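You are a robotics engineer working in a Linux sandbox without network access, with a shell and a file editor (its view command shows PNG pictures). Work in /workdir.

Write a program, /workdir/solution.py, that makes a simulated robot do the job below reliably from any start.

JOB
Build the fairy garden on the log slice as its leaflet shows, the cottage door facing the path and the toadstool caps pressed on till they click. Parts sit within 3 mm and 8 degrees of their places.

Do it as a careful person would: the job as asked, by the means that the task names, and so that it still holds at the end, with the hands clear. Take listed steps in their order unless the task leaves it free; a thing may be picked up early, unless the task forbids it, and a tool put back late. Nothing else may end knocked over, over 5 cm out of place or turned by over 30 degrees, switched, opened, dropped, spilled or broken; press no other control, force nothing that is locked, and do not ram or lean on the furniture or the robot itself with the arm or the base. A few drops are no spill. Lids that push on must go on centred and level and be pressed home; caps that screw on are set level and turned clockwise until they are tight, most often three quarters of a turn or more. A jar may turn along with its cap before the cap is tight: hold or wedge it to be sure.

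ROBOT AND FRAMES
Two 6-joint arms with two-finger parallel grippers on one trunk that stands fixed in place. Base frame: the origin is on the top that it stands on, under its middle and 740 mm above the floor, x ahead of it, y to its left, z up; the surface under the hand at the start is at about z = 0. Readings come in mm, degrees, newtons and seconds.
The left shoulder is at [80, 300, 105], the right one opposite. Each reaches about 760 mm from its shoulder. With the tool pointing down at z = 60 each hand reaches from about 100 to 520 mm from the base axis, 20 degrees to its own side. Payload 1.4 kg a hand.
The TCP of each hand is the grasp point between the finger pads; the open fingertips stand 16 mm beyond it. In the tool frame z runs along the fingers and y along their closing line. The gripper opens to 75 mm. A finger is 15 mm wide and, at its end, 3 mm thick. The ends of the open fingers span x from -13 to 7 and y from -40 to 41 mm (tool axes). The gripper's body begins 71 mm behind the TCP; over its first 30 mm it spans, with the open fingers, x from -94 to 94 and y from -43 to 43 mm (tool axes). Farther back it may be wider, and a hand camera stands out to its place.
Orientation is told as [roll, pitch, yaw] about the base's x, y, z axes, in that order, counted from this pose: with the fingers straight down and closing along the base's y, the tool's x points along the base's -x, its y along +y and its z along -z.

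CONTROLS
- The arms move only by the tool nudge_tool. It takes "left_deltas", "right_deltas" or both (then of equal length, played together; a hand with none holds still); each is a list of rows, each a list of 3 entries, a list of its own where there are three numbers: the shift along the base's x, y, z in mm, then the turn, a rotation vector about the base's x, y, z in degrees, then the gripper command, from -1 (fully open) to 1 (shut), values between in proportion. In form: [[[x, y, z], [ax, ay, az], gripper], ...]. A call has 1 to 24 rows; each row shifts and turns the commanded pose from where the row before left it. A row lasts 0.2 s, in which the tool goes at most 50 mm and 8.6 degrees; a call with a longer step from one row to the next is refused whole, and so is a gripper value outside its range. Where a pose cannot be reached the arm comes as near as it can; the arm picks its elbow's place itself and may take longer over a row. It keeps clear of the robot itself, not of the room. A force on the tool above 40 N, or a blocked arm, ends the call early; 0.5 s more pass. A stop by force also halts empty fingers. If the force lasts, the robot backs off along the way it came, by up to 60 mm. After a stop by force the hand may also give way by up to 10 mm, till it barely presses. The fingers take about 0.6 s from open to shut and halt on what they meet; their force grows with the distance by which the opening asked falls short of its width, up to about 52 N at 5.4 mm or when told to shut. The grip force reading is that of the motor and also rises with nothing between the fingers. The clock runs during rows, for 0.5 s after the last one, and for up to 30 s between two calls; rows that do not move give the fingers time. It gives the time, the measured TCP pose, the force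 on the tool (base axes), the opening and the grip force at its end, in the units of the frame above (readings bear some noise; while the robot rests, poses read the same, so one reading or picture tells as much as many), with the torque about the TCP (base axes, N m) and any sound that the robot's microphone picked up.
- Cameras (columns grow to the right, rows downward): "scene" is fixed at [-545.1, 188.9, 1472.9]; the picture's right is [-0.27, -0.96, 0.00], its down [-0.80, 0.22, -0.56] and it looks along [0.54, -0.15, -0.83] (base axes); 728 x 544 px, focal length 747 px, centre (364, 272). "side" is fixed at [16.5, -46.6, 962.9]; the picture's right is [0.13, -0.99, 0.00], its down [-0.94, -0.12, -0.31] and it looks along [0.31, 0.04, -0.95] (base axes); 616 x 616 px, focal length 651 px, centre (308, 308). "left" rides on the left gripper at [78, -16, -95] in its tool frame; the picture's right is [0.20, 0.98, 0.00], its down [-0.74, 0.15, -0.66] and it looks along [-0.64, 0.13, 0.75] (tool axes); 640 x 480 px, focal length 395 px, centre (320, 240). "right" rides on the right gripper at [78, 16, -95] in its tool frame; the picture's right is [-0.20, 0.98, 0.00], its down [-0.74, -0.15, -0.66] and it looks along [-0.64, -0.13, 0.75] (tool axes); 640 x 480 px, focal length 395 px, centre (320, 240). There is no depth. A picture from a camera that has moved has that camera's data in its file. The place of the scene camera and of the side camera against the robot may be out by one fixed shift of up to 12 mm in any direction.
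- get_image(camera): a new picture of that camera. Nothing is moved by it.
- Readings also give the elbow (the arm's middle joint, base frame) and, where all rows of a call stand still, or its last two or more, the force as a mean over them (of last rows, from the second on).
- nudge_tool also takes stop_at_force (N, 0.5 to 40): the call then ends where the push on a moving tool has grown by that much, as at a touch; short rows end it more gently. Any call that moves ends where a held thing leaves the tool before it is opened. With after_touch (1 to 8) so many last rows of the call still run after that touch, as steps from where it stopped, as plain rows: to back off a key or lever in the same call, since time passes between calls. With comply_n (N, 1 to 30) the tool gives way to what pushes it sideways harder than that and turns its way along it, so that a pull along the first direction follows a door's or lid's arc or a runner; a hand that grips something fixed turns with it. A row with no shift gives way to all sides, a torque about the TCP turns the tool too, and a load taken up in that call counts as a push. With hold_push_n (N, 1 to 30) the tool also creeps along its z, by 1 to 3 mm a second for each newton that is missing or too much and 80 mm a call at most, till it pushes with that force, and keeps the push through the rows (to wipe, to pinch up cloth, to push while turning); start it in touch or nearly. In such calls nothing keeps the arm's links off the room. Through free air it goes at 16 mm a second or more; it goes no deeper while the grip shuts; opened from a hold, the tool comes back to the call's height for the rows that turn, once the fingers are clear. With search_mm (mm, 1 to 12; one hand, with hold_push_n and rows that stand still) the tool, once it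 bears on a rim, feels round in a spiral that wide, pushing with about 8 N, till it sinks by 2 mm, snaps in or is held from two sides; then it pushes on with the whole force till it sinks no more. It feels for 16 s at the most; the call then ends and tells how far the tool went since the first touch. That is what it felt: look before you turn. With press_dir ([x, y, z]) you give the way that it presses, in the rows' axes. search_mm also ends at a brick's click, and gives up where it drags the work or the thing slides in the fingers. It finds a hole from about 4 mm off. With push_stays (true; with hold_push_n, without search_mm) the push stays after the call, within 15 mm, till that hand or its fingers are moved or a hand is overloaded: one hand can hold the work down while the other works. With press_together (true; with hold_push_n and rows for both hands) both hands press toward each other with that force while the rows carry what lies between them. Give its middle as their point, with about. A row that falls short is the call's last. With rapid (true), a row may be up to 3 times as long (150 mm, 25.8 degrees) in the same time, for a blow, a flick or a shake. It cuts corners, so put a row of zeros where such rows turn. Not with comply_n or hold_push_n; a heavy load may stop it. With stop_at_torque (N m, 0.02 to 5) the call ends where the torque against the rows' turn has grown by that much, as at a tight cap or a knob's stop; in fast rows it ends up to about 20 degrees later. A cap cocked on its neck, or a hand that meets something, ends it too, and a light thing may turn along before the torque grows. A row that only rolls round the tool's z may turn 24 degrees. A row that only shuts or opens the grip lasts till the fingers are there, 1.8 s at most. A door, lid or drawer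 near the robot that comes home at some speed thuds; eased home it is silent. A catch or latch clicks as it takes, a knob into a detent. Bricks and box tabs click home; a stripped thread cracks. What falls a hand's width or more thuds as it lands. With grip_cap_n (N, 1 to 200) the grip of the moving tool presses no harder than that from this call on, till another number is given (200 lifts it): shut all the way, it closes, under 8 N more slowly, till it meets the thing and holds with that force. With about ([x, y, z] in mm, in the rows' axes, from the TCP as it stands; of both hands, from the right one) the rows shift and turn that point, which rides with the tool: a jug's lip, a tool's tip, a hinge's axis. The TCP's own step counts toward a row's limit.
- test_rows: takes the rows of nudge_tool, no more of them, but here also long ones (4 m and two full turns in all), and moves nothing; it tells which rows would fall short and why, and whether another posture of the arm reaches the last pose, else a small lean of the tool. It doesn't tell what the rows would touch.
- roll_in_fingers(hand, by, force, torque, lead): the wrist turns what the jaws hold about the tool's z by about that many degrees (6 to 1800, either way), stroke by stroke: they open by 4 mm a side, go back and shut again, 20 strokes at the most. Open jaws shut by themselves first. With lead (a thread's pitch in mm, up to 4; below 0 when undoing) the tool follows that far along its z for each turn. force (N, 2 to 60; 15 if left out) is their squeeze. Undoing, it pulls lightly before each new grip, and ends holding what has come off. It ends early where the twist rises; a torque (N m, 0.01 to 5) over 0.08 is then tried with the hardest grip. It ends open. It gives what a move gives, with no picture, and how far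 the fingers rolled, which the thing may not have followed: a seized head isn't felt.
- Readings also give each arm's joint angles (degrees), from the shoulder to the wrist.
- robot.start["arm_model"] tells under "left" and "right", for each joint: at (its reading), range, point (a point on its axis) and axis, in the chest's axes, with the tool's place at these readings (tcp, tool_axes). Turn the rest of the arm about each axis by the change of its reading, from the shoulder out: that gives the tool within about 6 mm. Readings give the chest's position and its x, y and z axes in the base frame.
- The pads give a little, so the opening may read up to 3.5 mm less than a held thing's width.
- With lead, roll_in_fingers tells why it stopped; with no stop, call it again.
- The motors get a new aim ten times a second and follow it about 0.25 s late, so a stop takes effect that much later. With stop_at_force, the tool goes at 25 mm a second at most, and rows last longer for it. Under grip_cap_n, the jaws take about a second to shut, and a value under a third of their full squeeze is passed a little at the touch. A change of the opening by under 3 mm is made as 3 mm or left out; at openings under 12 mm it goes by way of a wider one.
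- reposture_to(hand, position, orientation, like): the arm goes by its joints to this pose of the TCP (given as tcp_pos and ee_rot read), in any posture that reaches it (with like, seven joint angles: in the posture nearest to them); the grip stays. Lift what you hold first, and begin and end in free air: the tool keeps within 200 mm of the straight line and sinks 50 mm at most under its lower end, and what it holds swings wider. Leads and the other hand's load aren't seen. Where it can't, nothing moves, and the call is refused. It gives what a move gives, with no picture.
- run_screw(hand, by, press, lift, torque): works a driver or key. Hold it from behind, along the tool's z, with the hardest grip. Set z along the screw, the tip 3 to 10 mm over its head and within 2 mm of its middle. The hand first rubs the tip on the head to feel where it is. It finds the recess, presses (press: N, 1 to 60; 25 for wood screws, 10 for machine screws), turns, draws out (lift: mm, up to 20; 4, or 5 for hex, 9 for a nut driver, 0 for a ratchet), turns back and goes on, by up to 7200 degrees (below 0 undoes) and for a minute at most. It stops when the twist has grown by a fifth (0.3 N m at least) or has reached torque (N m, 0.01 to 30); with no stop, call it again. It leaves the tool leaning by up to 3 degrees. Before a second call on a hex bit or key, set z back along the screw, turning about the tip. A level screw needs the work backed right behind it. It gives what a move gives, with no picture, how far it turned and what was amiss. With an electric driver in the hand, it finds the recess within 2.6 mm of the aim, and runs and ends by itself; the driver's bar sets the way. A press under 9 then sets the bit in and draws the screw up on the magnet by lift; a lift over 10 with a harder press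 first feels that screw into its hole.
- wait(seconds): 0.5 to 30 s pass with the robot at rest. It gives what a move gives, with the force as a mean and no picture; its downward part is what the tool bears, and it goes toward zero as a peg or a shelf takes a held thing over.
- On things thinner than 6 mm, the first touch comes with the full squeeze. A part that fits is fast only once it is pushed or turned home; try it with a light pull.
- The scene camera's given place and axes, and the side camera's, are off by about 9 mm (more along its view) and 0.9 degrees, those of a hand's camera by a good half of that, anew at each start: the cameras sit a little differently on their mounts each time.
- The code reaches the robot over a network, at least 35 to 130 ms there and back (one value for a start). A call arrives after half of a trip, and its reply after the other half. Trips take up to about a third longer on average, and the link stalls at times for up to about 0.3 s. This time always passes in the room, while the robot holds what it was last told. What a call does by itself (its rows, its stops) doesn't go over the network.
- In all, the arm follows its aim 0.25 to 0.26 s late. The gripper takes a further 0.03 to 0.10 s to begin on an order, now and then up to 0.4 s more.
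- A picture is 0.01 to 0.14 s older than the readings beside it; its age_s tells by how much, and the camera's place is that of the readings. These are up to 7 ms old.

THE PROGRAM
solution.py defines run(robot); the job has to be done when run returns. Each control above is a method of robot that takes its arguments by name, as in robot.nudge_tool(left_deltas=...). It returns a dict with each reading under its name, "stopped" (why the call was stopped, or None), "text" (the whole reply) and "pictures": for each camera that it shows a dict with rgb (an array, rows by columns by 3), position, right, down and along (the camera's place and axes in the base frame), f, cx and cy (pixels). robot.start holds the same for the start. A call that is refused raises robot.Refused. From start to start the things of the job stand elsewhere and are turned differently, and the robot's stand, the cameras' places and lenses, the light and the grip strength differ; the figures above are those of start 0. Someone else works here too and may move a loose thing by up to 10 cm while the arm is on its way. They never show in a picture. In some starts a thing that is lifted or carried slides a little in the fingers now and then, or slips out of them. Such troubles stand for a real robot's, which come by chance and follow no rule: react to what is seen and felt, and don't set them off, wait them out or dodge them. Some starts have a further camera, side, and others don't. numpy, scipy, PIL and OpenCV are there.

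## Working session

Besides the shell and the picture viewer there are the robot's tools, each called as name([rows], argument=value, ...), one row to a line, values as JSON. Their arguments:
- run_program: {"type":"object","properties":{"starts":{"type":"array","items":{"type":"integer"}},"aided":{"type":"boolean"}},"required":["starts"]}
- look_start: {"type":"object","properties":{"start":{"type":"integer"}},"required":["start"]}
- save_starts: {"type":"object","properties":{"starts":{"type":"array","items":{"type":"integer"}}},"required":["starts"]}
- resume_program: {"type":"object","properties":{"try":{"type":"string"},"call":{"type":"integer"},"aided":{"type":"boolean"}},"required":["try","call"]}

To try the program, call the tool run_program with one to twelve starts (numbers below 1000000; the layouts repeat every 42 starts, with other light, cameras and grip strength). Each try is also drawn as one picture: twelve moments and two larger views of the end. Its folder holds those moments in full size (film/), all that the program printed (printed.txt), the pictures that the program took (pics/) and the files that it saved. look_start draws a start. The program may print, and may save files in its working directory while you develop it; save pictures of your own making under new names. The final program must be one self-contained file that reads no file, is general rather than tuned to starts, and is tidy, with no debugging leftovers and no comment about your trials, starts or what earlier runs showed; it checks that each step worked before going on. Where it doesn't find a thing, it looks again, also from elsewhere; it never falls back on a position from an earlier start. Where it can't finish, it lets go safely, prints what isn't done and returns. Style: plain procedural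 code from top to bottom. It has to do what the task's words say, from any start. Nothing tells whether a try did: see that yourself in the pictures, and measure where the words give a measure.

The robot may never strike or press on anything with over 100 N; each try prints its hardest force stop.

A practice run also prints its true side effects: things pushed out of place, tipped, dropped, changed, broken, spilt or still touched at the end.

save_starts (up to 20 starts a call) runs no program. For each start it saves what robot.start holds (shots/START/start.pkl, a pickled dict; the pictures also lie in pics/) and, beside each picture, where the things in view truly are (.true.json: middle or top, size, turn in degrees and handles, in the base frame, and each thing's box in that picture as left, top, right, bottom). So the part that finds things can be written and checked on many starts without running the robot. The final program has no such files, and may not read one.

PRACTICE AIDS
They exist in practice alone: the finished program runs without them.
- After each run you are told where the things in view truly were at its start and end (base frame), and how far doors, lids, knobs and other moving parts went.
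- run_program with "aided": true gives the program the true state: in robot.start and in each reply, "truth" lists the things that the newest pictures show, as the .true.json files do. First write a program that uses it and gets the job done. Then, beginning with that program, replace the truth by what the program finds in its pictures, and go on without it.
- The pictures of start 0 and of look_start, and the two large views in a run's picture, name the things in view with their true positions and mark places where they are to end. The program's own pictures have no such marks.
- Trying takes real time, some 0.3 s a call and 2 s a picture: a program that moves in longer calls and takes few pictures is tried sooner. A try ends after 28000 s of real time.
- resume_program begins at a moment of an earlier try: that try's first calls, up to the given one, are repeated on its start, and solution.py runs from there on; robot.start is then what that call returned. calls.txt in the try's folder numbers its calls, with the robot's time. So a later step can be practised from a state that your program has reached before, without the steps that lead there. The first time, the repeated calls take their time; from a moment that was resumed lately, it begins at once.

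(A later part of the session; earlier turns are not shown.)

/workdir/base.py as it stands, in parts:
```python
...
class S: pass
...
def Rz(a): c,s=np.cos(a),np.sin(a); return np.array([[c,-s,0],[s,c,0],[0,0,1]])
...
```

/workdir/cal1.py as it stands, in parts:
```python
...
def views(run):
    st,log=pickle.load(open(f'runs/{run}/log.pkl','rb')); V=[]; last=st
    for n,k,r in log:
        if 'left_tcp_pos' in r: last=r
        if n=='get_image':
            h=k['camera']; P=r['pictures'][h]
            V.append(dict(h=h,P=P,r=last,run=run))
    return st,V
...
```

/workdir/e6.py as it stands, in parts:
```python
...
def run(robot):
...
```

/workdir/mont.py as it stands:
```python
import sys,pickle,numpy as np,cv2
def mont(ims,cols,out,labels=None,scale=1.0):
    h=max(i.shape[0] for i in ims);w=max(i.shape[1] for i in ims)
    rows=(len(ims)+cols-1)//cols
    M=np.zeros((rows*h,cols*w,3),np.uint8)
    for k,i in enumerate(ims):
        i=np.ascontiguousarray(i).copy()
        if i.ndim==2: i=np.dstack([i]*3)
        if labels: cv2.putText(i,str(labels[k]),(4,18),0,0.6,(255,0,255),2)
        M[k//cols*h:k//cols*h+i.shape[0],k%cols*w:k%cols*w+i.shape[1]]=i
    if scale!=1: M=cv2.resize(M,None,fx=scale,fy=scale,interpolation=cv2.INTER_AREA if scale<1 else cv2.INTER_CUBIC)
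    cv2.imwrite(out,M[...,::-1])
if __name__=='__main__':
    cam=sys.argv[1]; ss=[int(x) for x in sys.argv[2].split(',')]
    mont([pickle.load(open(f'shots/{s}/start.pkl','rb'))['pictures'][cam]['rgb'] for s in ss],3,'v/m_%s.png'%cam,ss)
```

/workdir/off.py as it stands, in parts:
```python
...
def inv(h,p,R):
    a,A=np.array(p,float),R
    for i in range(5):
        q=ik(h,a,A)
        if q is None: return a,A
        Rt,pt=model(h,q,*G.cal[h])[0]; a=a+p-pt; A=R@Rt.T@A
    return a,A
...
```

View /workdir/v/a.png

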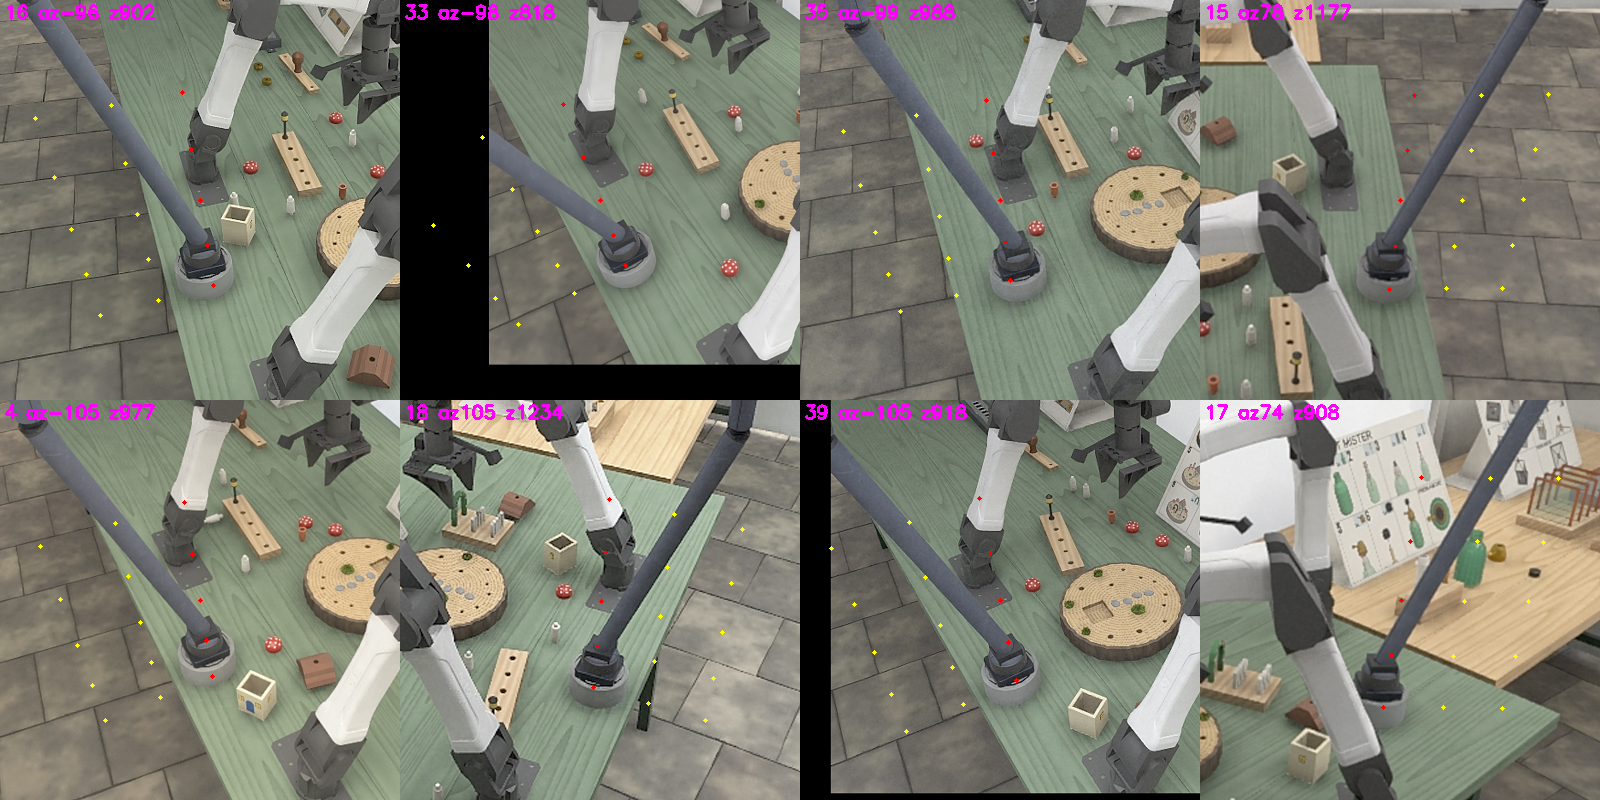

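```bash
cd /workdir && cat > tr.py <<'E'
import json,glob,numpy as np
def things(s):
    D={}
    for f in sorted(glob.glob(f'shots/{s}/pics/*.true.json')):
        for t in json.load(open(f))['things']: D[(t['name'],tuple(t['centre']))]=t
    return list(D.values())
E
cat > t.py <<'E'
from tr import *
from base import *
OUR=['toadstool stem','toadstool cap','chimney pot','cottage roof','fairy cottage','picket fence','rose arch','toy lantern']
oth={}
for s in range(42):
    T=things(s); S=[t for t in T if t['name']=='log slice'][0]; L=[t for t in T if t['name']=='fairy garden leaflet']
    P=[t for t in T if t['name'] in OUR]
    for t in T:
        if t['name'] not in OUR+['log slice','fairy garden leaflet','fence holder','peg holder']:
            oth.setdefault(t['name'],[]).append((int(min(np.hypot(*(np.array(t['centre'])-p['centre'])[:2]) for p in P)),int(min(np.hypot(t['centre'][0]-60,t['centre'][1]-y) for y in (300,-300))),t['foot_top_z'][1]))
    if not L: print(s,'no leaflet',len(P)); continue
    L=L[0]; R=Rz(np.radians(L['yaw'])); f=lambda t:(R.T@(np.array(t['centre'])-L['centre']))[:2]+[0,96.5]
    Q=np.array([f(t) for t in P]); k=Q[:,1].argmax()
    print(s,len(P),'slice',S['centre'][:2],'in leaflet',f(S).round(),'dyaw',S['yaw']-L['yaw'],'yawL',L['yaw'],'deepest',P[k]['name'][-5:],Q[k].round(),'xrange',(Q[:,0]-f(S)[0]).min().round(),(Q[:,0]-f(S)[0]).max().round(),'ymin',(Q[:,1]-f(S)[1]).min().round())
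for k,v in oth.items(): print(k,len(v),np.min(v,0))
E
python t.py
```

```text
0 13 slice [363.0, -84.0] in leaflet [  68. -183.] dyaw -7.0 yawL -49.0 deepest  arch [298. -61.] xrange -352.0 362.0 ymin -288.0
1 13 slice [304.0, 60.0] in leaflet [ -70. -218.] dyaw -4.0 yawL -136.0 deepest  stem [-269. -108.] xrange -354.0 361.0 ymin -277.0
2 no leaflet 13
3 no leaflet 13
4 no leaflet 13
5 no leaflet 13
6 no leaflet 13
7 no leaflet 13
8 no leaflet 13
9 no leaflet 13
10 no leaflet 13
11 no leaflet 13
12 no leaflet 13
13 no leaflet 13
14 no leaflet 13
15 no leaflet 13
16 no leaflet 13
17 no leaflet 13
18 no leaflet 13
19 no leaflet 13
20 no leaflet 13
21 13 slice [361.0, 234.0] in leaflet [ -21. -178.] dyaw 178.0 yawL -90.0 deepest l cap [-224. -132.] xrange -452.0 237.0 ymin -291.0
22 no leaflet 13
23 13 slice [249.0, -192.0] in leaflet [-101. -256.] dyaw 85.0 yawL -84.0 deepest l cap [-391.   -3.] xrange -393.0 352.0 ymin -116.0
24 no leaflet 13
25 13 slice [265.0, -195.0] in leaflet [  -8. -231.] dyaw 184.0 yawL -94.0 deepest  arch [189. -42.] xrange -385.0 341.0 ymin -207.0
26 no leaflet 13
27 no leaflet 13
28 no leaflet 13
29 13 slice [281.0, -189.0] in leaflet [  20. -209.] dyaw 180.0 yawL -94.0 deepest l cap [-258.   18.] xrange -463.0 315.0 ymin -146.0
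30 no leaflet 13
31 no leaflet 13
32 no leaflet 13
33 no leaflet 13
34 no leaflet 13
35 13 slice [290.0, 63.0] in leaflet [  69. -158.] dyaw 6.0 yawL -90.0 deepest  arch [281. -22.] xrange -457.0 343.0 ymin -275.0
36 no leaflet 13
37 no leaflet 13
38 no leaflet 13
39 no leaflet 13
40 no leaflet 13
41 13 slice [324.0, -125.0] in leaflet [-132. -204.] dyaw 92.0 yawL -38.0 deepest l cap [-519.   -7.] xrange -387.0 275.0 ymin -184.0
handle bar 13 [170. 334.  64.]
thumb nut 3 [173. 242.  14.]
pump barrel 1 [513. 318. 129.]
```

```bash
cd /workdir && cat > t.py <<'E'
from cal1 import *
from mont import mont
st,V=views('008_start6')
def crop(i,x,y,r=60,k=3.2,g=.7):
    im=cv2.warpAffine(V[i]['P']['rgb'],np.array([[192/r,0,192-x*192/r],[0,192/r,192-y*192/r]]),(384,384),flags=cv2.INTER_CUBIC); return (255*(im/255.)**g).astype('u1')[::-1,::-1]
C=[(5,300,90,75),(7,330,110,85),(2,325,180,125),(23,340,105,65),(20,335,215,100),(32,345,100,90),(29,335,215,100),(41,320,105,45),(38,322,208,55),(50,320,105,50),(47,322,205,60),(59,310,110,40),(56,322,205,55),(68,300,75,75),(65,322,185,80)]
mont([crop(*c) for c in C],5,'v/a.png',[c[0] for c in C])
E
python t.py
```

```text
(no output)
```

View /workdir/v/a.png

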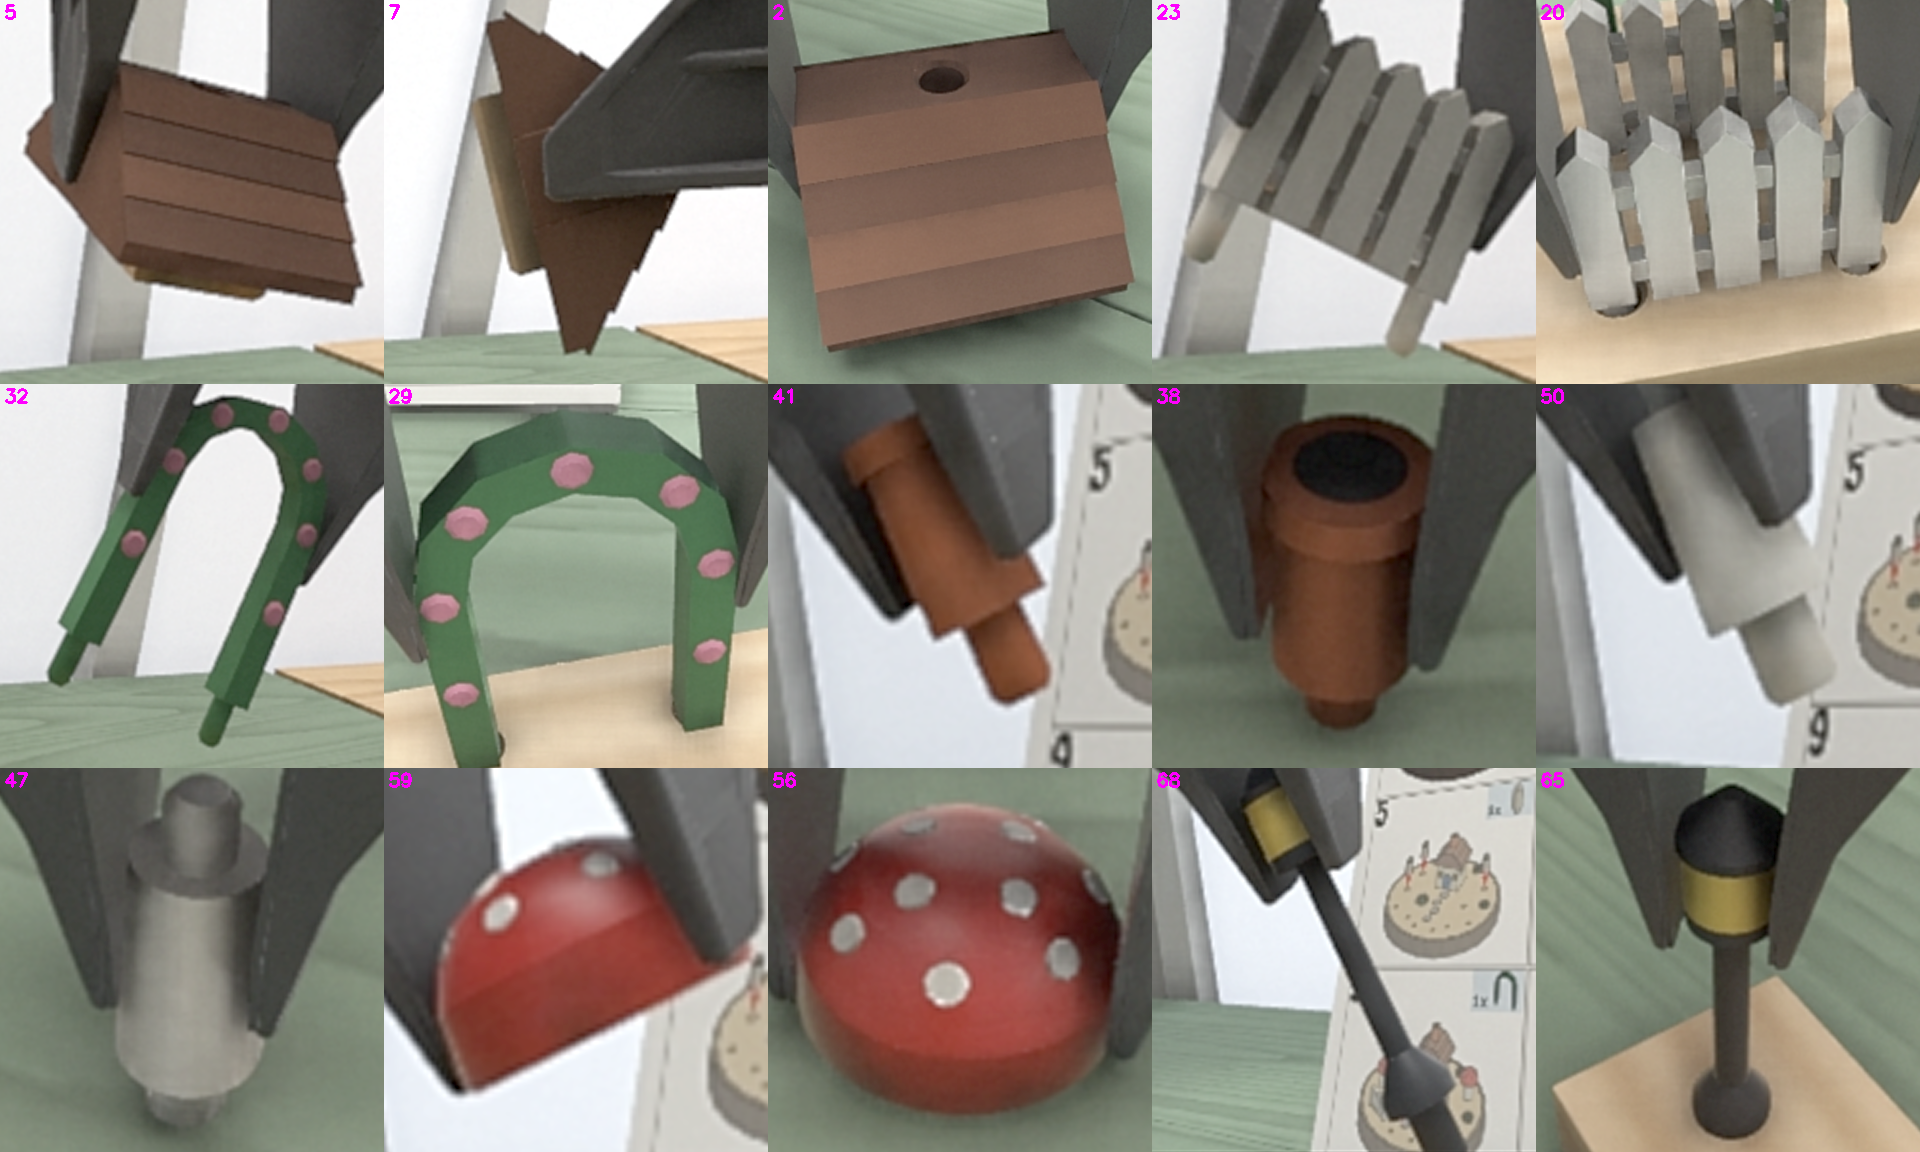

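```bash
mkdir -p /workdir/src && cd /workdir && cat > src/p1.py <<'E'
"""Builds the fairy garden on the log slice.

The hand cameras do all the seeing. Every thing is modelled as a few coloured convex pieces, and its pose comes
from fitting the model's edges to a picture. The same fits calibrate the arms, whose readings are some degrees off.
Poses are 4 x 4 matrices in the base frame; lengths are in mm and angles in degrees.
"""
import cv2
import numpy as np
from scipy.spatial import ConvexHull, cKDTree
from scipy.spatial.transform import Rotation

HANDS = ("left", "right")
OTHER = {"left": "right", "right": "left"}
SIDE = {"left": 1, "right": -1}
X, Y, Z = np.eye(3)


# ---------------------------------------------------------------- poses

def frame(turn=(0, 0, 0), shift=(0, 0, 0)):
    """The pose (or stack of poses) with this rotation vector and origin."""
    turn, shift = np.broadcast_arrays(np.radians(turn), np.asarray(shift, float))
    angle = np.linalg.norm(turn, axis=-1)[..., None, None] + 1e-12
    cross = np.zeros(turn.shape + (3,))
    cross[..., [2, 0, 1], [1, 2, 0]] = turn
    cross[..., [1, 2, 0], [2, 0, 1]] = -turn
    cross /= angle
    pose = np.zeros(turn.shape[:-1] + (4, 4))
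    pose[..., :3, :3] = np.eye(3) + np.sin(angle) * cross + (1 - np.cos(angle)) * cross @ cross
    pose[..., :3, 3] = shift
    pose[..., 3, 3] = 1
    return pose


def turned(axis, angle):
    return frame(np.multiply.outer(angle, axis))


def shifted(shift):
    return frame(shift=shift)


def inverse(pose):
    return np.linalg.inv(pose)


def twist(pose):
    """Rotation vector and origin of a pose, as six numbers."""
    turn = Rotation.from_matrix(pose[..., :3, :3].reshape(-1, 3, 3)).as_rotvec(degrees=True)
    return np.concatenate([turn.reshape(pose.shape[:-2] + (3,)), pose[..., :3, 3]], -1)


def carry(pose, points):
    """Points given in the pose's frame, in the frame that the pose is given in."""
    return np.asarray(points, float) @ np.swapaxes(pose[..., :3, :3], -1, -2) + pose[..., None, :3, 3]


def length(vectors):
    return np.linalg.norm(vectors, axis=-1)


def unit(vectors):
    return vectors / (length(vectors)[..., None] + 1e-12)


def angle_between(first, second):
    return np.degrees(np.arccos(np.clip((unit(first) * unit(second)).sum(-1), -1, 1)))


def grid(*axes):
    """Every combination of the values along the axes, one to a row."""
    return np.stack(np.meshgrid(*axes, indexing="ij"), -1).reshape(-1, len(axes)).astype(float)


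# ---------------------------------------------------------------- the arms' kinematics

JOINT_LOW = np.array([-148, -88, 2, -88, 2, -118.0])
JOINT_HIGH = np.array([173, 118, 175, 88, 178, 118.0])
JOINT_ZERO = np.array([0, 0, 0, 0, 90, 0.0])
JOINT_AXES = {hand: np.array([-side * Z, Y, Y, Y, -side * X, -side * Z]) for hand, side in SIDE.items()}
SHOULDER = {hand: np.array([60, 300.0 * side, 105]) for hand, side in SIDE.items()}
LINKS = {hand: np.array([SHOULDER[hand], 20 * X, 264 * Z, (-60, 0, 245), 74.5 * Z, (0, 0, 0)]) for hand in HANDS}
WRIST_TO_TCP = shifted((44, 0, 166))
LINK_MASSES = np.array([0, 1.2, 1.0, 0.45, 0.4, 0.7])
LINK_MIDDLES = np.array([(0, 0, 0), (0, 0, 132), (-30, 0, 122), (0, 0, 37), (0, 0, 30), (9, 0, 81.0)])

# What the readings leave out: joint offsets, joint sag per N m, the foot's turn and shift, the camera mount's.
OFFSETS, SAG, FOOT, MOUNT = (slice(start, start + 6) for start in (0, 6, 12, 18))
USUAL_ERRORS = np.array([0, 0, 0, 0, 0, 0, 0, 0.04, 0.015, 0.42, 0.95, 0, 0, -0.8, 0, 0, 0, 0, 0, 0, 0, 0, 0, 0])
ERROR_SPREAD = np.array([0.7, 0.7, 0.7, 2.5, 2, 3, 0.01, 0.02, 0.02, 0.2, 0.35, 0.01,
                         0.4, 0.6, 0.3, 6, 6, 3, 0.1, 0.1, 0.1, 0.15, 0.15, 0.15])


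def link_poses(hand, joints):
    """The poses of the six links, for one set of joint angles or a stack of them."""
    steps = frame((np.asarray(joints) - JOINT_ZERO)[..., None] * JOINT_AXES[hand], LINKS[hand])
    for index in range(1, 6):
        steps[..., index, :, :] = steps[..., index - 1, :, :] @ steps[..., index, :, :]
    return steps


def read_tool(hand, joints):
    """The tool pose that the robot reads at these joint angles."""
    return link_poses(hand, joints)[..., 5, :, :] @ WRIST_TO_TCP


def solve_joints(hand, tool):
    """The joint angles at which the robot reads this tool pose; NaN where it is too far away."""
    side = SIDE[hand]
    wrist = (tool @ inverse(WRIST_TO_TCP))[..., :3, 3] - SHOULDER[hand]
    azimuth = np.degrees(np.arctan2(wrist[..., 1], wrist[..., 0]))
    local = turned(Z, -azimuth) @ tool
    pitch = np.arctan2(local[..., 0, 2], local[..., 2, 2]) % (2 * np.pi)
    swing = -np.degrees(np.arcsin(np.clip(local[..., 1, 2], -1, 1)))
    rest = turned(X, -swing) @ turned(Y, -np.degrees(pitch)) @ local
    roll = np.degrees(np.arctan2(rest[..., 1, 0], rest[..., 0, 0]))
    out = length(wrist[..., :2]) - 20 - 74.5 * np.sin(pitch)
    up = wrist[..., 2] - 74.5 * np.cos(pitch)
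    upper, fore = 264.0, np.hypot(60, 245)
    cosine = (out ** 2 + up ** 2 - upper ** 2 - fore ** 2) / (2 * upper * fore)
    bend = np.where(abs(cosine) < 0.995, np.arccos(np.clip(cosine, -1, 1)), np.nan)
    shoulder = np.arctan2(out, up) - np.arctan2(fore * np.sin(bend), upper + fore * cosine)
    elbow = bend + np.arctan2(60, 245)
    shoulder, elbow, pitch = np.degrees([shoulder, elbow, pitch])
    return np.stack([-side * azimuth, shoulder, elbow, pitch - shoulder - elbow, 90 - side * swing, -side * roll], -1)


def joint_errors(hand, joints, errors):
    """How far the joints truly stand from their readings: offsets, and sag under the arm's weight."""
    links = link_poses(hand, joints)
    turns, origins = links[..., :3, :3], links[..., :3, 3]
    axes = (turns @ JOINT_AXES[hand][..., None])[..., 0]
    moments = ((turns @ LINK_MIDDLES[..., None])[..., 0] + origins) * LINK_MASSES[:, None]
    beyond = np.triu(np.ones((6, 6)))
    lever = beyond @ moments - (beyond @ LINK_MASSES)[:, None] * origins
    torques = 0.00981 * (axes[..., 1] * lever[..., 0] - axes[..., 0] * lever[..., 1])
    return errors[OFFSETS] + errors[SAG] * torques


def foot_error(hand, errors):
    foot = shifted(SHOULDER[hand] * (1, 1, 0))
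    return foot @ frame(errors[FOOT][:3], errors[FOOT][3:]) @ inverse(foot)


def true_links(hand, joints, errors):
    return foot_error(hand, errors) @ link_poses(hand, joints + joint_errors(hand, joints, errors))


def true_tool(hand, joints, errors):
    return true_links(hand, joints, errors)[..., 5, :, :] @ WRIST_TO_TCP


def joints_for(hand, tool, errors):
    """The joint readings at which the tool truly has this pose."""
    true = solve_joints(hand, inverse(foot_error(hand, errors)) @ tool)
    first = true - joint_errors(hand, true, errors)
    return true - joint_errors(hand, first, errors)


def joint_room(joints):
    """Degrees left to the nearest joint limit; far below zero where there is no solution."""
    return np.nan_to_num(np.minimum(joints - JOINT_LOW, JOINT_HIGH - joints), nan=-1e3).min(-1)

E
cat > src/p2a.py <<'E'

# ---------------------------------------------------------------- shapes

def block(colour, xs, ys, zs):
    return colour, grid(xs, ys, zs)


def lathe(colour, *profile, at=(0, 0), sides=24):
    """A turned piece from its (radius, height) profile."""
    angles = np.linspace(0, 2 * np.pi, sides, endpoint=False)
    return colour, np.array([(at[0] + r * np.cos(a), at[1] + r * np.sin(a), z) for r, z in profile for a in angles])


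def prism(colour, outline, ys):
    """A piece with this (x, z) outline, drawn out along y."""
    return colour, np.array([(x, y, z) for x, z in outline for y in ys], float)


def mirrored(piece, axis):
    return piece[0], piece[1] * (1 - 2 * axis)


def solid(pieces):
    """Faces, edges and surface points of a shape that is made of coloured convex pieces."""
    faces, ends, sides, hulls, first = [], [], [], [], 0
    for _, corners in pieces:
        hull = ConvexHull(corners)
        hulls.append(hull)
        faces.append(np.unique(hull.equations.round(6), axis=0))
        for index, (triangle, neighbours) in enumerate(zip(hull.simplices, hull.neighbors)):
            for corner, neighbour in enumerate(neighbours):
                normals = hull.equations[[index, neighbour], :3]
                if neighbour > index and normals[0] @ normals[1] < 0.9999:
                    ends.append(first + np.delete(triangle, corner))
                    sides.append(normals)
        first += len(corners)
    most = max(map(len, faces))
    corners = np.concatenate([corners for _, corners in pieces])
    middles = np.array([(hull.min_bound + hull.max_bound) / 2 for hull in hulls])
    middle = (corners.min(0) + corners.max(0)) / 2
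    return {"faces": np.array([np.pad(planes, ((0, most - len(planes)), (0, 0)), "edge") for planes in faces]),
            "colours": np.array([COLOUR_NAMES.index(colour) for colour, _ in pieces]),
            "middles": middles, "radii": np.array([length(h.points - m).max() for h, m in zip(hulls, middles)]),
            "middle": middle, "radius": length(corners - middle).max(), "corners": corners,
            "ends": np.array(ends), "sides": np.array(sides),
            "triangles": np.concatenate([hull.points[hull.simplices] for hull in hulls])}

E
cat > src/p3a.py <<'E'

# ---------------------------------------------------------------- fitting shapes to a picture

def project(view, points):
    """Pixels of points that are given in the camera's frame."""
    return points[..., :2] / np.maximum(points[..., 2:], 1) * view["focal"] + view["centre"]


def rays_through(view, pixels):
    return np.concatenate([(pixels - view["centre"]) / view["focal"], np.ones(pixels.shape[:-1] + (1,))], -1)


def in_picture(view, pixels, border):
    return ((pixels > border) & (pixels < 2 * view["centre"] - border)).all(-1)


def sample(image, pixels):
    flat = pixels.reshape(len(pixels), -1, 2).astype(np.float32)
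    values = cv2.remap(image, flat[..., 0], flat[..., 1], cv2.INTER_LINEAR, borderMode=cv2.BORDER_REPLICATE)
    return values.reshape(pixels.shape[:-1] + image.shape[2:])


def cast(scene, rays):
    """What each ray meets first among the (shape, pose in the camera's frame) pairs: depth, index, colour, normal."""
    depth, owner = np.full(len(rays), 1e4), np.full(len(rays), -1)
    colour, normal = np.full(len(rays), -1), np.zeros((len(rays), 3))
    directions = unit(rays)
    for index, (shape, pose) in enumerate(scene):
        middles = carry(pose, shape["middles"])
        along = np.maximum(directions @ middles.T, 0)
        ray, piece = np.nonzero((middles ** 2).sum(1) - along ** 2 < shape["radii"] ** 2)
        if not len(ray):
            continue
        normals = shape["faces"][..., :3] @ pose[:3, :3].T
        inside = normals @ pose[:3, 3] - shape["faces"][..., 3] - 0.04
        slope = (normals[piece] @ rays[ray, :, None])[..., 0]
        crossing = inside[piece] / np.where(slope == 0, 1e-9, slope)
        entries = np.where(slope < 0, crossing, -1e9)
        entry = entries.max(1)
        hits = np.nonzero((entry < np.where(slope < 0, 1e9, crossing).min(1)) & (entry > 0) & (entry < depth[ray]))[0]
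        hits = hits[np.argsort(-entry[hits])]
        ray, piece = ray[hits], piece[hits]
        depth[ray], owner[ray], colour[ray] = entry[hits], index, shape["colours"][piece]
        normal[ray] = normals[piece, entries[hits].argmax(1)]
    return depth, owner, colour, normal


def visible_edges(view, shape, pose, others):
    """Points on the edges that the shape shows at this pose in the camera's frame, with the colours to either side."""
    ends = shape["corners"][shape["ends"]]
    facing = (shape["sides"] @ (inverse(pose)[:3, 3] - ends[:, 0])[..., None])[..., 0] > 0
    sharp = (shape["sides"][:, 0] * shape["sides"][:, 1]).sum(1) < 0.8
    seen = carry(pose, ends.reshape(-1, 3)).reshape(-1, 2, 3)
    shown = np.nonzero(((facing.sum(1) == 1) | (facing.all(1) & sharp)) & (seen[..., 2] > 15).all(1))[0]
    runs = np.diff(project(view, seen[shown]), axis=1)[:, 0]
    reached = np.concatenate([[0], np.cumsum(np.minimum(length(runs), 600))])
    stations = np.arange(1, reached[-1], max(2.5, reached[-1] / 900))
    on = np.searchsorted(reached, stations) - 1
    share = (stations - reached[on]) / np.diff(reached)[on]
    points = ends[shown[on], 0] + share[:, None] * np.diff(ends[shown[on]], axis=1)[:, 0]
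    across = unit(runs[on]) @ np.array([[0, 1], [-1, 0]])
    seen = carry(pose, points)
    pixels = project(view, seen)
    rays = rays_through(view, pixels + np.array([0, -1.2, 1.2])[:, None, None] * across)
    depth, owner, colour, normal = (found.reshape((3, len(points)) + found.shape[1:])
                                    for found in cast([(shape, pose)] + others, rays.reshape(-1, 3)))
    hidden = (depth[0] < seen[:, 2] - 0.5) | ((owner[1:] > 0) & (depth[1:] < seen[:, 2] - 3)).any(0)
    marked = (colour[1] != colour[2]) | (abs(depth[1] - depth[2]) > 6) | ((normal[1] * normal[2]).sum(1) < 0.7)
    keep = ~hidden & marked & (owner[1:] == 0).any(0) & in_picture(view, pixels, 5)
    return {"points": points[keep], "pixels": pixels[keep], "across": across[keep], "colours": colour[1:, keep],
            "edge": shown[on][keep], "share": share[keep]}

E
python - <<'E'
import pickle,numpy as np
print({(round(P['f'],2),P['cx'],P['cy'],P['rgb'].shape) for s in range(60) for c,P in pickle.load(open(f'/workdir/shots/{s}/start.pkl','rb'))['pictures'].items() if c in('left','right')})
E
cat > t.py <<'E'
from cal1 import *
from mont import mont
st,V=views('007_start4')
mont([(255*(V[i]['P']['rgb']/255.)**.6).astype('u1')[::-1,::-1] for i in (12,14,16,19,21,24)],3,'v/a.png',(12,14,16,19,21,24))
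E
python t.py
```

```text
{(395.1, 320.0, 240.0, (480, 640, 3))}
```

```bash
cd /workdir && cat > shp.py <<'E'
# parametrised shapes (dev) -----------------------------------
COLOUR_NAMES=["table","white","grey","black","red","orange","brown","cream","blue","yellow","green","pink","wood","dark","bark","leaf"]
def stem(p): return [lathe("white",(p['pr']-p['c'],0),(p['pr'],p['c']),(p['pr'],11)),lathe("white",(p['r0'],11),(p['r1'],p['z1'])),lathe("white",(p['tr'],p['z1']),(p['tr'],47-p['c']),(p['tr']-p['c'],47))]
def cap(p): return [lathe("red",(p['r'],0),(p['r'],p['z0']),(p['r1'],11.5),(p['r2'],14.5),(p['r3'],17),(4,p['z4']),(0.1,p['z5']),sides=32)]
def pot(p): return [lathe("orange",(p['pr']-1,0),(p['pr'],1),(p['pr'],10)),lathe("orange",(p['r0'],10),(p['r1'],p['z1'])),lathe("orange",(p['rr'],p['z1']),(p['rr'],p['zt'])),lathe("black",(p['hr'],p['zt']-1),(p['hr'],p['zt']+.1))]
def lantern(p): return [lathe("black",(p['pr']-1,0),(p['pr'],1),(p['pr'],11)),lathe("black",(p['fr'],11),(p['fr2'],p['z1'])),lathe("black",(p['r'],p['z1']),(p['r'],p['z2']),sides=16),lathe("black",(p['br0'],p['z2']),(p['br'],p['z3'])),lathe("yellow",(p['lr'],p['z3']),(p['lr2'],p['z4'])),lathe("black",(p['hr'],p['z4']),(p['hr2'],p['z5']),(p['tr'],p['zt']))]
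def cottage(p):
    a,b=p['a'],p['b']
    P=[block("cream",(-a,a),(-b,b),(0,p['h'])),block("dark",(-p['ia'],p['ia']),(-p['ib'],p['ib']),(p['h']-1,p['h']+.1))]
    w,z=p['dw'],p['dz']; P.append(prism("blue",[(-w,p['d0']),(w,p['d0'])]+[(w*np.cos(t),z+w*np.sin(t)) for t in np.linspace(0,np.pi,7)],(-b-.3,-b+1)))
    for s in (-1,1):
        P.append(block("yellow",(s*p['wx']-p['ww'],s*p['wx']+p['ww']),(-b-.3,-b+1),(p['wz']-p['wh'],p['wz']+p['wh'])))
        P.append(block("yellow",(s*(a-1),s*(a+.3)),(-p['ww'],p['ww']),(p['sz']-p['wh'],p['sz']+p['wh'])))
    return P
def roof(p):
    a,b=p['a'],p['b']
    return [block("wood",(-p['pa'],p['pa']),(-p['pb'],p['pb']),(0,8)),prism("brown",[(s*x,z) for s in(-1,1) for x,z in((a,8),(a,p['ze']),(p['rw'],p['h']))],(-b,b)),lathe("dark",(p['hr'],p['h']-1),(p['hr'],p['h']+.1))]
def fence(p):
    P=[]; w=p['w']
    for k in range(-2,3):
        x=k*p['d']; z0=11 if abs(k)==2 else p['z0']; t=p['t'] if abs(k)==2 else p['t2']
        P.append(prism("white",[(x-w,z0),(x+w,z0),(x+w,p['zs']),(x,p['h']),(x-w,p['zs'])],(-t,t)))
    for z in ('ra','rb'): P.append(block("white",(-22,22),(-p['rt'],p['rt']),(p[z]-p['rh'],p[z]+p['rh'])))
    return P+[lathe("white",(p['pr']-1.2,0),(p['pr'],1.5),(p['pr'],11),at=(x,0),sides=12) for x in(-22,22)]
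def arch(p):
    P=[]; t=p['t']; A=np.linspace(0,np.pi,7)
    for s in(-1,1): P+=[block("green",(s*p['ri'],s*p['ro']),(-t,t),(11,p['zc'])),lathe("green",(p['pr']-1.2,0),(p['pr'],1.5),(p['pr'],11),at=(22*s,0),sides=12)]
    for a,b in zip(A,A[1:]): P.append(prism("green",[(r*np.cos(c),p['zc']+r*np.sin(c)) for r in(p['ri2'],p['ro2']) for c in(a,b)],(-t,t)))
    return P
def fingers(w):
    lo=np.array([(6.9,0,15.9),(-5.3,0,15.9),(5.7,3.1,14.2),(-5,2.5,14.2),(6,0,-11.4),(5.8,7.5,-11.4),(-30,0,-11.4),(-29,3,-11.4)])
    up=np.array([(6,0,-11.4),(5.8,7.5,-11.4),(-30,0,-11.4),(-29,3,-11.4),(6,0,-60),(6,27,-60),(-74,0,-60),(-74,8,-60)])
    return [("grey",(c+[0,w/2,0])*[1,s,1]) for c in(lo,up) for s in(-1,1)]
SH={'toadstool stem':(stem,dict(pr=4.8,c=1,r0=8.5,r1=7,z1=39,tr=4)),
'toadstool cap':(cap,dict(r=16,z0=8,r1=15,r2=12.7,r3=9,z4=18.6,z5=19)),
'chimney pot':(pot,dict(pr=3.8,r0=7,r1=7,z1=30,rr=8.5,zt=34,hr=5)),
'toy lantern':(lantern,dict(pr=3.8,fr=6.5,fr2=3.5,z1=19,r=2.5,z2=58,br0=6,br=7,z3=61,lr=7,lr2=7,z4=72,hr=8,hr2=7.8,z5=73,tr=1,zt=80)),
'fairy cottage':(cottage,dict(a=25,b=22,h=60,ia=21,ib=18,dw=8,dz=28,d0=11,wx=17,ww=4.5,wz=40,wh=5,sz=38)),
'cottage roof':(roof,dict(a=33,b=27,pa=19,pb=16,ze=12,rw=10,h=38,hr=4.3)),
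'picket fence':(fence,dict(w=4,d=11,z0=13,t=3.5,t2=3.5,zs=39,h=44,ra=19,rb=32,rt=2,rh=2,pr=2.8)),
'rose arch':(arch,dict(t=4,ri=18,ro=26,zc=55,pr=2.8,ri2=18,ro2=26))}
E
cat > data.py <<'E'
import pickle,numpy as np
exec(open('src/p1.py').read()); exec(open('shp.py').read()); exec(open('src/p2a.py').read()); exec(open('src/p3a.py').read())
import base as B
_o={}; exec(open('base.py').read()+open('off.py').read(),_o)
def M(R,p): T=np.eye(4); T[:3,:3]=R; T[:3,3]=p; return T
def truepose(t):
    return shifted([*t['centre'][:2],t['foot_top_z'][0]])@turned(Z,t['yaw'])
def load(run):
    st,log=pickle.load(open(f'runs/{run}/log.pkl','rb')); V=[]; last=st; C=_o['CAL'][int(run.split('start')[1])]
    for n,k,r in log:
        if 'left_tcp_pos' in r: last=r
        if n=='get_image' and k['camera'] in HANDS:
            h=k['camera']; P=r['pictures'][h]; m={g:_o['model'](g,_o['qr'](last,g),*C[g]) for g in HANDS}
            V.append(dict(run=run,i=len(V),hand=h,rgb=P['rgb'],focal=P['f'],centre=np.array([319.5,239.5]),camera=M(*m[h][1]),tools={g:M(*m[g][0]) for g in HANDS},w={g:last[g+'_grip_width'] for g in HANDS},truth=r.get('truth',[]),r=last,q=_o['qr'](last,h)))
    return st,V
def crop(v,pix,marks=(),size=384,g=.8):
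    lo,hi=pix.min(0),pix.max(0); c=(lo+hi)/2; k=size/((hi-lo).max()*1.2+10); A=np.array([[-k,0,size/2+c[0]*k],[0,-k,size/2+c[1]*k]])
    im=cv2.warpAffine(v['rgb'],A,(size,size),flags=cv2.INTER_CUBIC); im=(255*(im/255.)**g).astype('u1')
    for P,col in marks:
        for u in P@A[:,:2].T+A[:,2]: cv2.circle(im,tuple((u*16).astype(int)),18,col,-1,cv2.LINE_AA,4)
    return im
E
cat > fitshape.py <<'E'
from data import *
from mont import mont
import sys
OBS={k:[] for k in SH}
def add(v,name,T,sg):
    L=carry(inverse(v['camera'])@T,[[0,0,20]])
    if L[0,2]>40 and length(L[0])<290 and in_picture(v,project(v,L),25)[0]:
        oth=[(solid(fingers(v['w'][g])),v['tools'][g]) for g in HANDS]
        for t in v['truth']:
            if t['name'] in SH and t['tilt']==0 and length(truepose(t)[:3,3]-T[:3,3])>8 and not (sg>1 and t['name']==name): oth.append((S0[t['name']],truepose(t)))
            if t['name'] in('fence holder','peg holder','log slice'): oth.append((S0[t['name']],shifted([*t['centre'][:2],0])@turned(Z,t['yaw'])))
        OBS[name].append(dict(v=v,T0=T,T=T,sg=sg,oth=[(s,inverse(v['camera'])@P) for s,P in oth]))
S0={k:solid(f(p)) for k,(f,p) in SH.items()}
S0['fence holder']=solid([block('wood',(-45,45),(-62,62),(0,20))]); S0['peg holder']=solid([block('wood',(-105,105),(-20,20),(0,20))]); S0['log slice']=solid([lathe('wood',(118,0),(118,38))])
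for run in('007_start4','008_start6','009_start6','010_start4','010_start6'):
    st,V=load(run)
    for v in V:
        for t in v['truth']:
            if t['name'] in SH and t['tilt']==0: add(v,t['name'],truepose(t),1)
    if run[:3]=='008':
        for k,(h,name,n) in enumerate((('right','cottage roof',0),('right','fairy cottage',0),('right','picket fence',0),('right','rose arch',0),('left','chimney pot',0),('left','toadstool stem',2),('left','toadstool cap',0),('left','toy lantern',0))):
            G=inverse(V[9*k+2]['tools'][h])@truepose([t for t in st['truth'] if t['name']==name][n])
            for v in V[9*k+4:9*k+9]: add(v,name,v['tools'][h]@G,2)
def search(v,E,r):
    s=np.arange(-r-1.5,r+1.51,.5); L=sample(v['im'],E['pixels'][:,None]+E['across'][:,None]*s[:,None]); d=length(L[:,4:]-L[:,:-4]); g=d/(L[:,4:]+L[:,:-4]+40).mean(-1)
    pk=(d[:,1:-1]>=d[:,2:])&(d[:,1:-1]>=d[:,:-2]); sc=pk*np.minimum(g[:,1:-1],.5)*np.exp(-.5*(s[3:-3]/r*1.3)**2); k=sc.argmax(1)+1; i=np.arange(len(k)); a,b,c=d[i,k-1],d[i,k],d[i,k+1]
    return s[k+2]+.25*np.clip((a-c)/(a-2*b+c-1e-9),-1,1),(sc.max(1)>0)*np.clip(g[i,k]/.15,0,1)**2
ims=[];lab=[]
for name in [n for n in SH if any(a in n for a in sys.argv[1:])]:
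    f,p0=SH[name]; p=dict(p0); keys=list(p); O=OBS[name]; O=[o for o in O if o['sg']>1]+sorted([o for o in O if o['sg']==1],key=lambda o:length(o['T'][:3,3]-o['v']['camera'][:3,3]))[:22]
    for o in O: o['v']['im']=cv2.GaussianBlur(o['v']['rgb'].astype('f'),(0,0),.6)
    for it,r in enumerate((8,6,5,4,4,3,3,2,2,2,1.5,1.5)):
        S=solid(f(p)); D=[(np.concatenate([c for _,c in f({**p,k:p[k]+.01})])-S['corners'])/.01 for k in keys]; D=np.stack(D,-1)*(it>1)
        n=len(keys); N=n+6*len(O); H=np.zeros((N,N)); b=np.zeros(N); R=[]
        for j,o in enumerate(O):
            v=o['v']; P=inverse(v['camera'])@o['T']; E=visible_edges(v,S,P,o['oth']); o['E']=E; sl=np.s_[n+6*j:n+6*j+6]; o['sc']=0
            pr=1/(np.array([.5]*3+[.8,.8,.6])*o['sg'])**2; H[sl,sl]+=np.diag(pr); b[sl]-=pr*twist(inverse(o['T0'])@o['T'])
            if len(E['points'])<15: continue
            s,w=search(v,E,r); o['s']=s;o['w']=w; o['sc']=((abs(s)<1)*w).mean(); w=w/(1+(s/(r/3))**2)/1.**2; L=carry(P,E['points'])
            g=np.c_[E['across'],-(E['across']*L[:,:2]).sum(1)/L[:,2]]*v['focal']/L[:,2:]@P[:3,:3]
            e=S['ends'][E['edge']]; dp=D[e[:,0]]*(1-E['share'])[:,None,None]+D[e[:,1]]*E['share'][:,None,None]
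            J=np.c_[np.einsum('ni,nik->nk',g,dp),np.radians(np.cross(E['points'],g)),g]; idx=np.r_[0:n,n+6*j:n+6*j+6]
            H[np.ix_(idx,idx)]+=(J.T*w)@J; b[idx]+=(J.T*w)@s; R+=list(s[w>.2])
        H[:n,:n]+=np.eye(n)/1.**2; b[:n]-=np.array([p[k]-p0[k] for k in keys]); d=np.linalg.solve(H,b)
        for k,x in zip(keys,d): p[k]+=x
        for j,o in enumerate(O): x=d[n+6*j:n+6*j+6]; o['T']=o['T']@frame(x[:3],x[3:])
    print(name,len(O),np.percentile(np.abs(R),[50,80]).round(2),{k:float(round(x,2)) for k,x in p.items()})
    O=[o for o in O if len(o['E']['points'])>40]
    for o in [o for o in O if o['sg']>1][1:4:2]+[o for o in O if o['sg']==1][0:12:4]:
        E=o['E']; ims.append(crop(o['v'],E['pixels'],[(E['pixels'],(0,255,255))])); lab.append('%s %d %.2f'%(o['v']['run'][:3],o['v']['i'],o['sc']))
mont(ims,5,'v/a.png',lab)
E
time python fitshape.py stem cap pot lantern
```

```text
toadstool stem 27 [0.19 0.4 ] {'pr': 4.87, 'c': 1.36, 'r0': 8.46, 'r1': 7.19, 'z1': 39.04, 'tr': 3.96}
toadstool cap 27 [0.23 0.51] {'r': 16.1, 'z0': 8.13, 'r1': 14.69, 'r2': 12.3, 'r3': 8.46, 'z4': 18.41, 'z5': 19.0}
chimney pot 27 [0.17 0.35] {'pr': 3.64, 'r0': 7.36, 'r1': 6.94, 'z1': 30.27, 'rr': 8.53, 'zt': 34.12, 'hr': 5.35}
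toy lantern 27 [0.15 0.34] {'pr': 3.78, 'fr': 7.08, 'fr2': 2.79, 'z1': 20.63, 'r': 2.77, 'z2': 57.61, 'br0': 6.88, 'br': 6.95, 'z3': 60.45, 'lr': 6.95, 'lr2': 6.78, 'z4': 71.48, 'hr': 7.77, 'hr2': 7.94, 'z5': 73.48, 'tr': 1.82, 'zt': 79.47}
real	0m8.747s
user	0m7.983s
sys	0m0.760s
```

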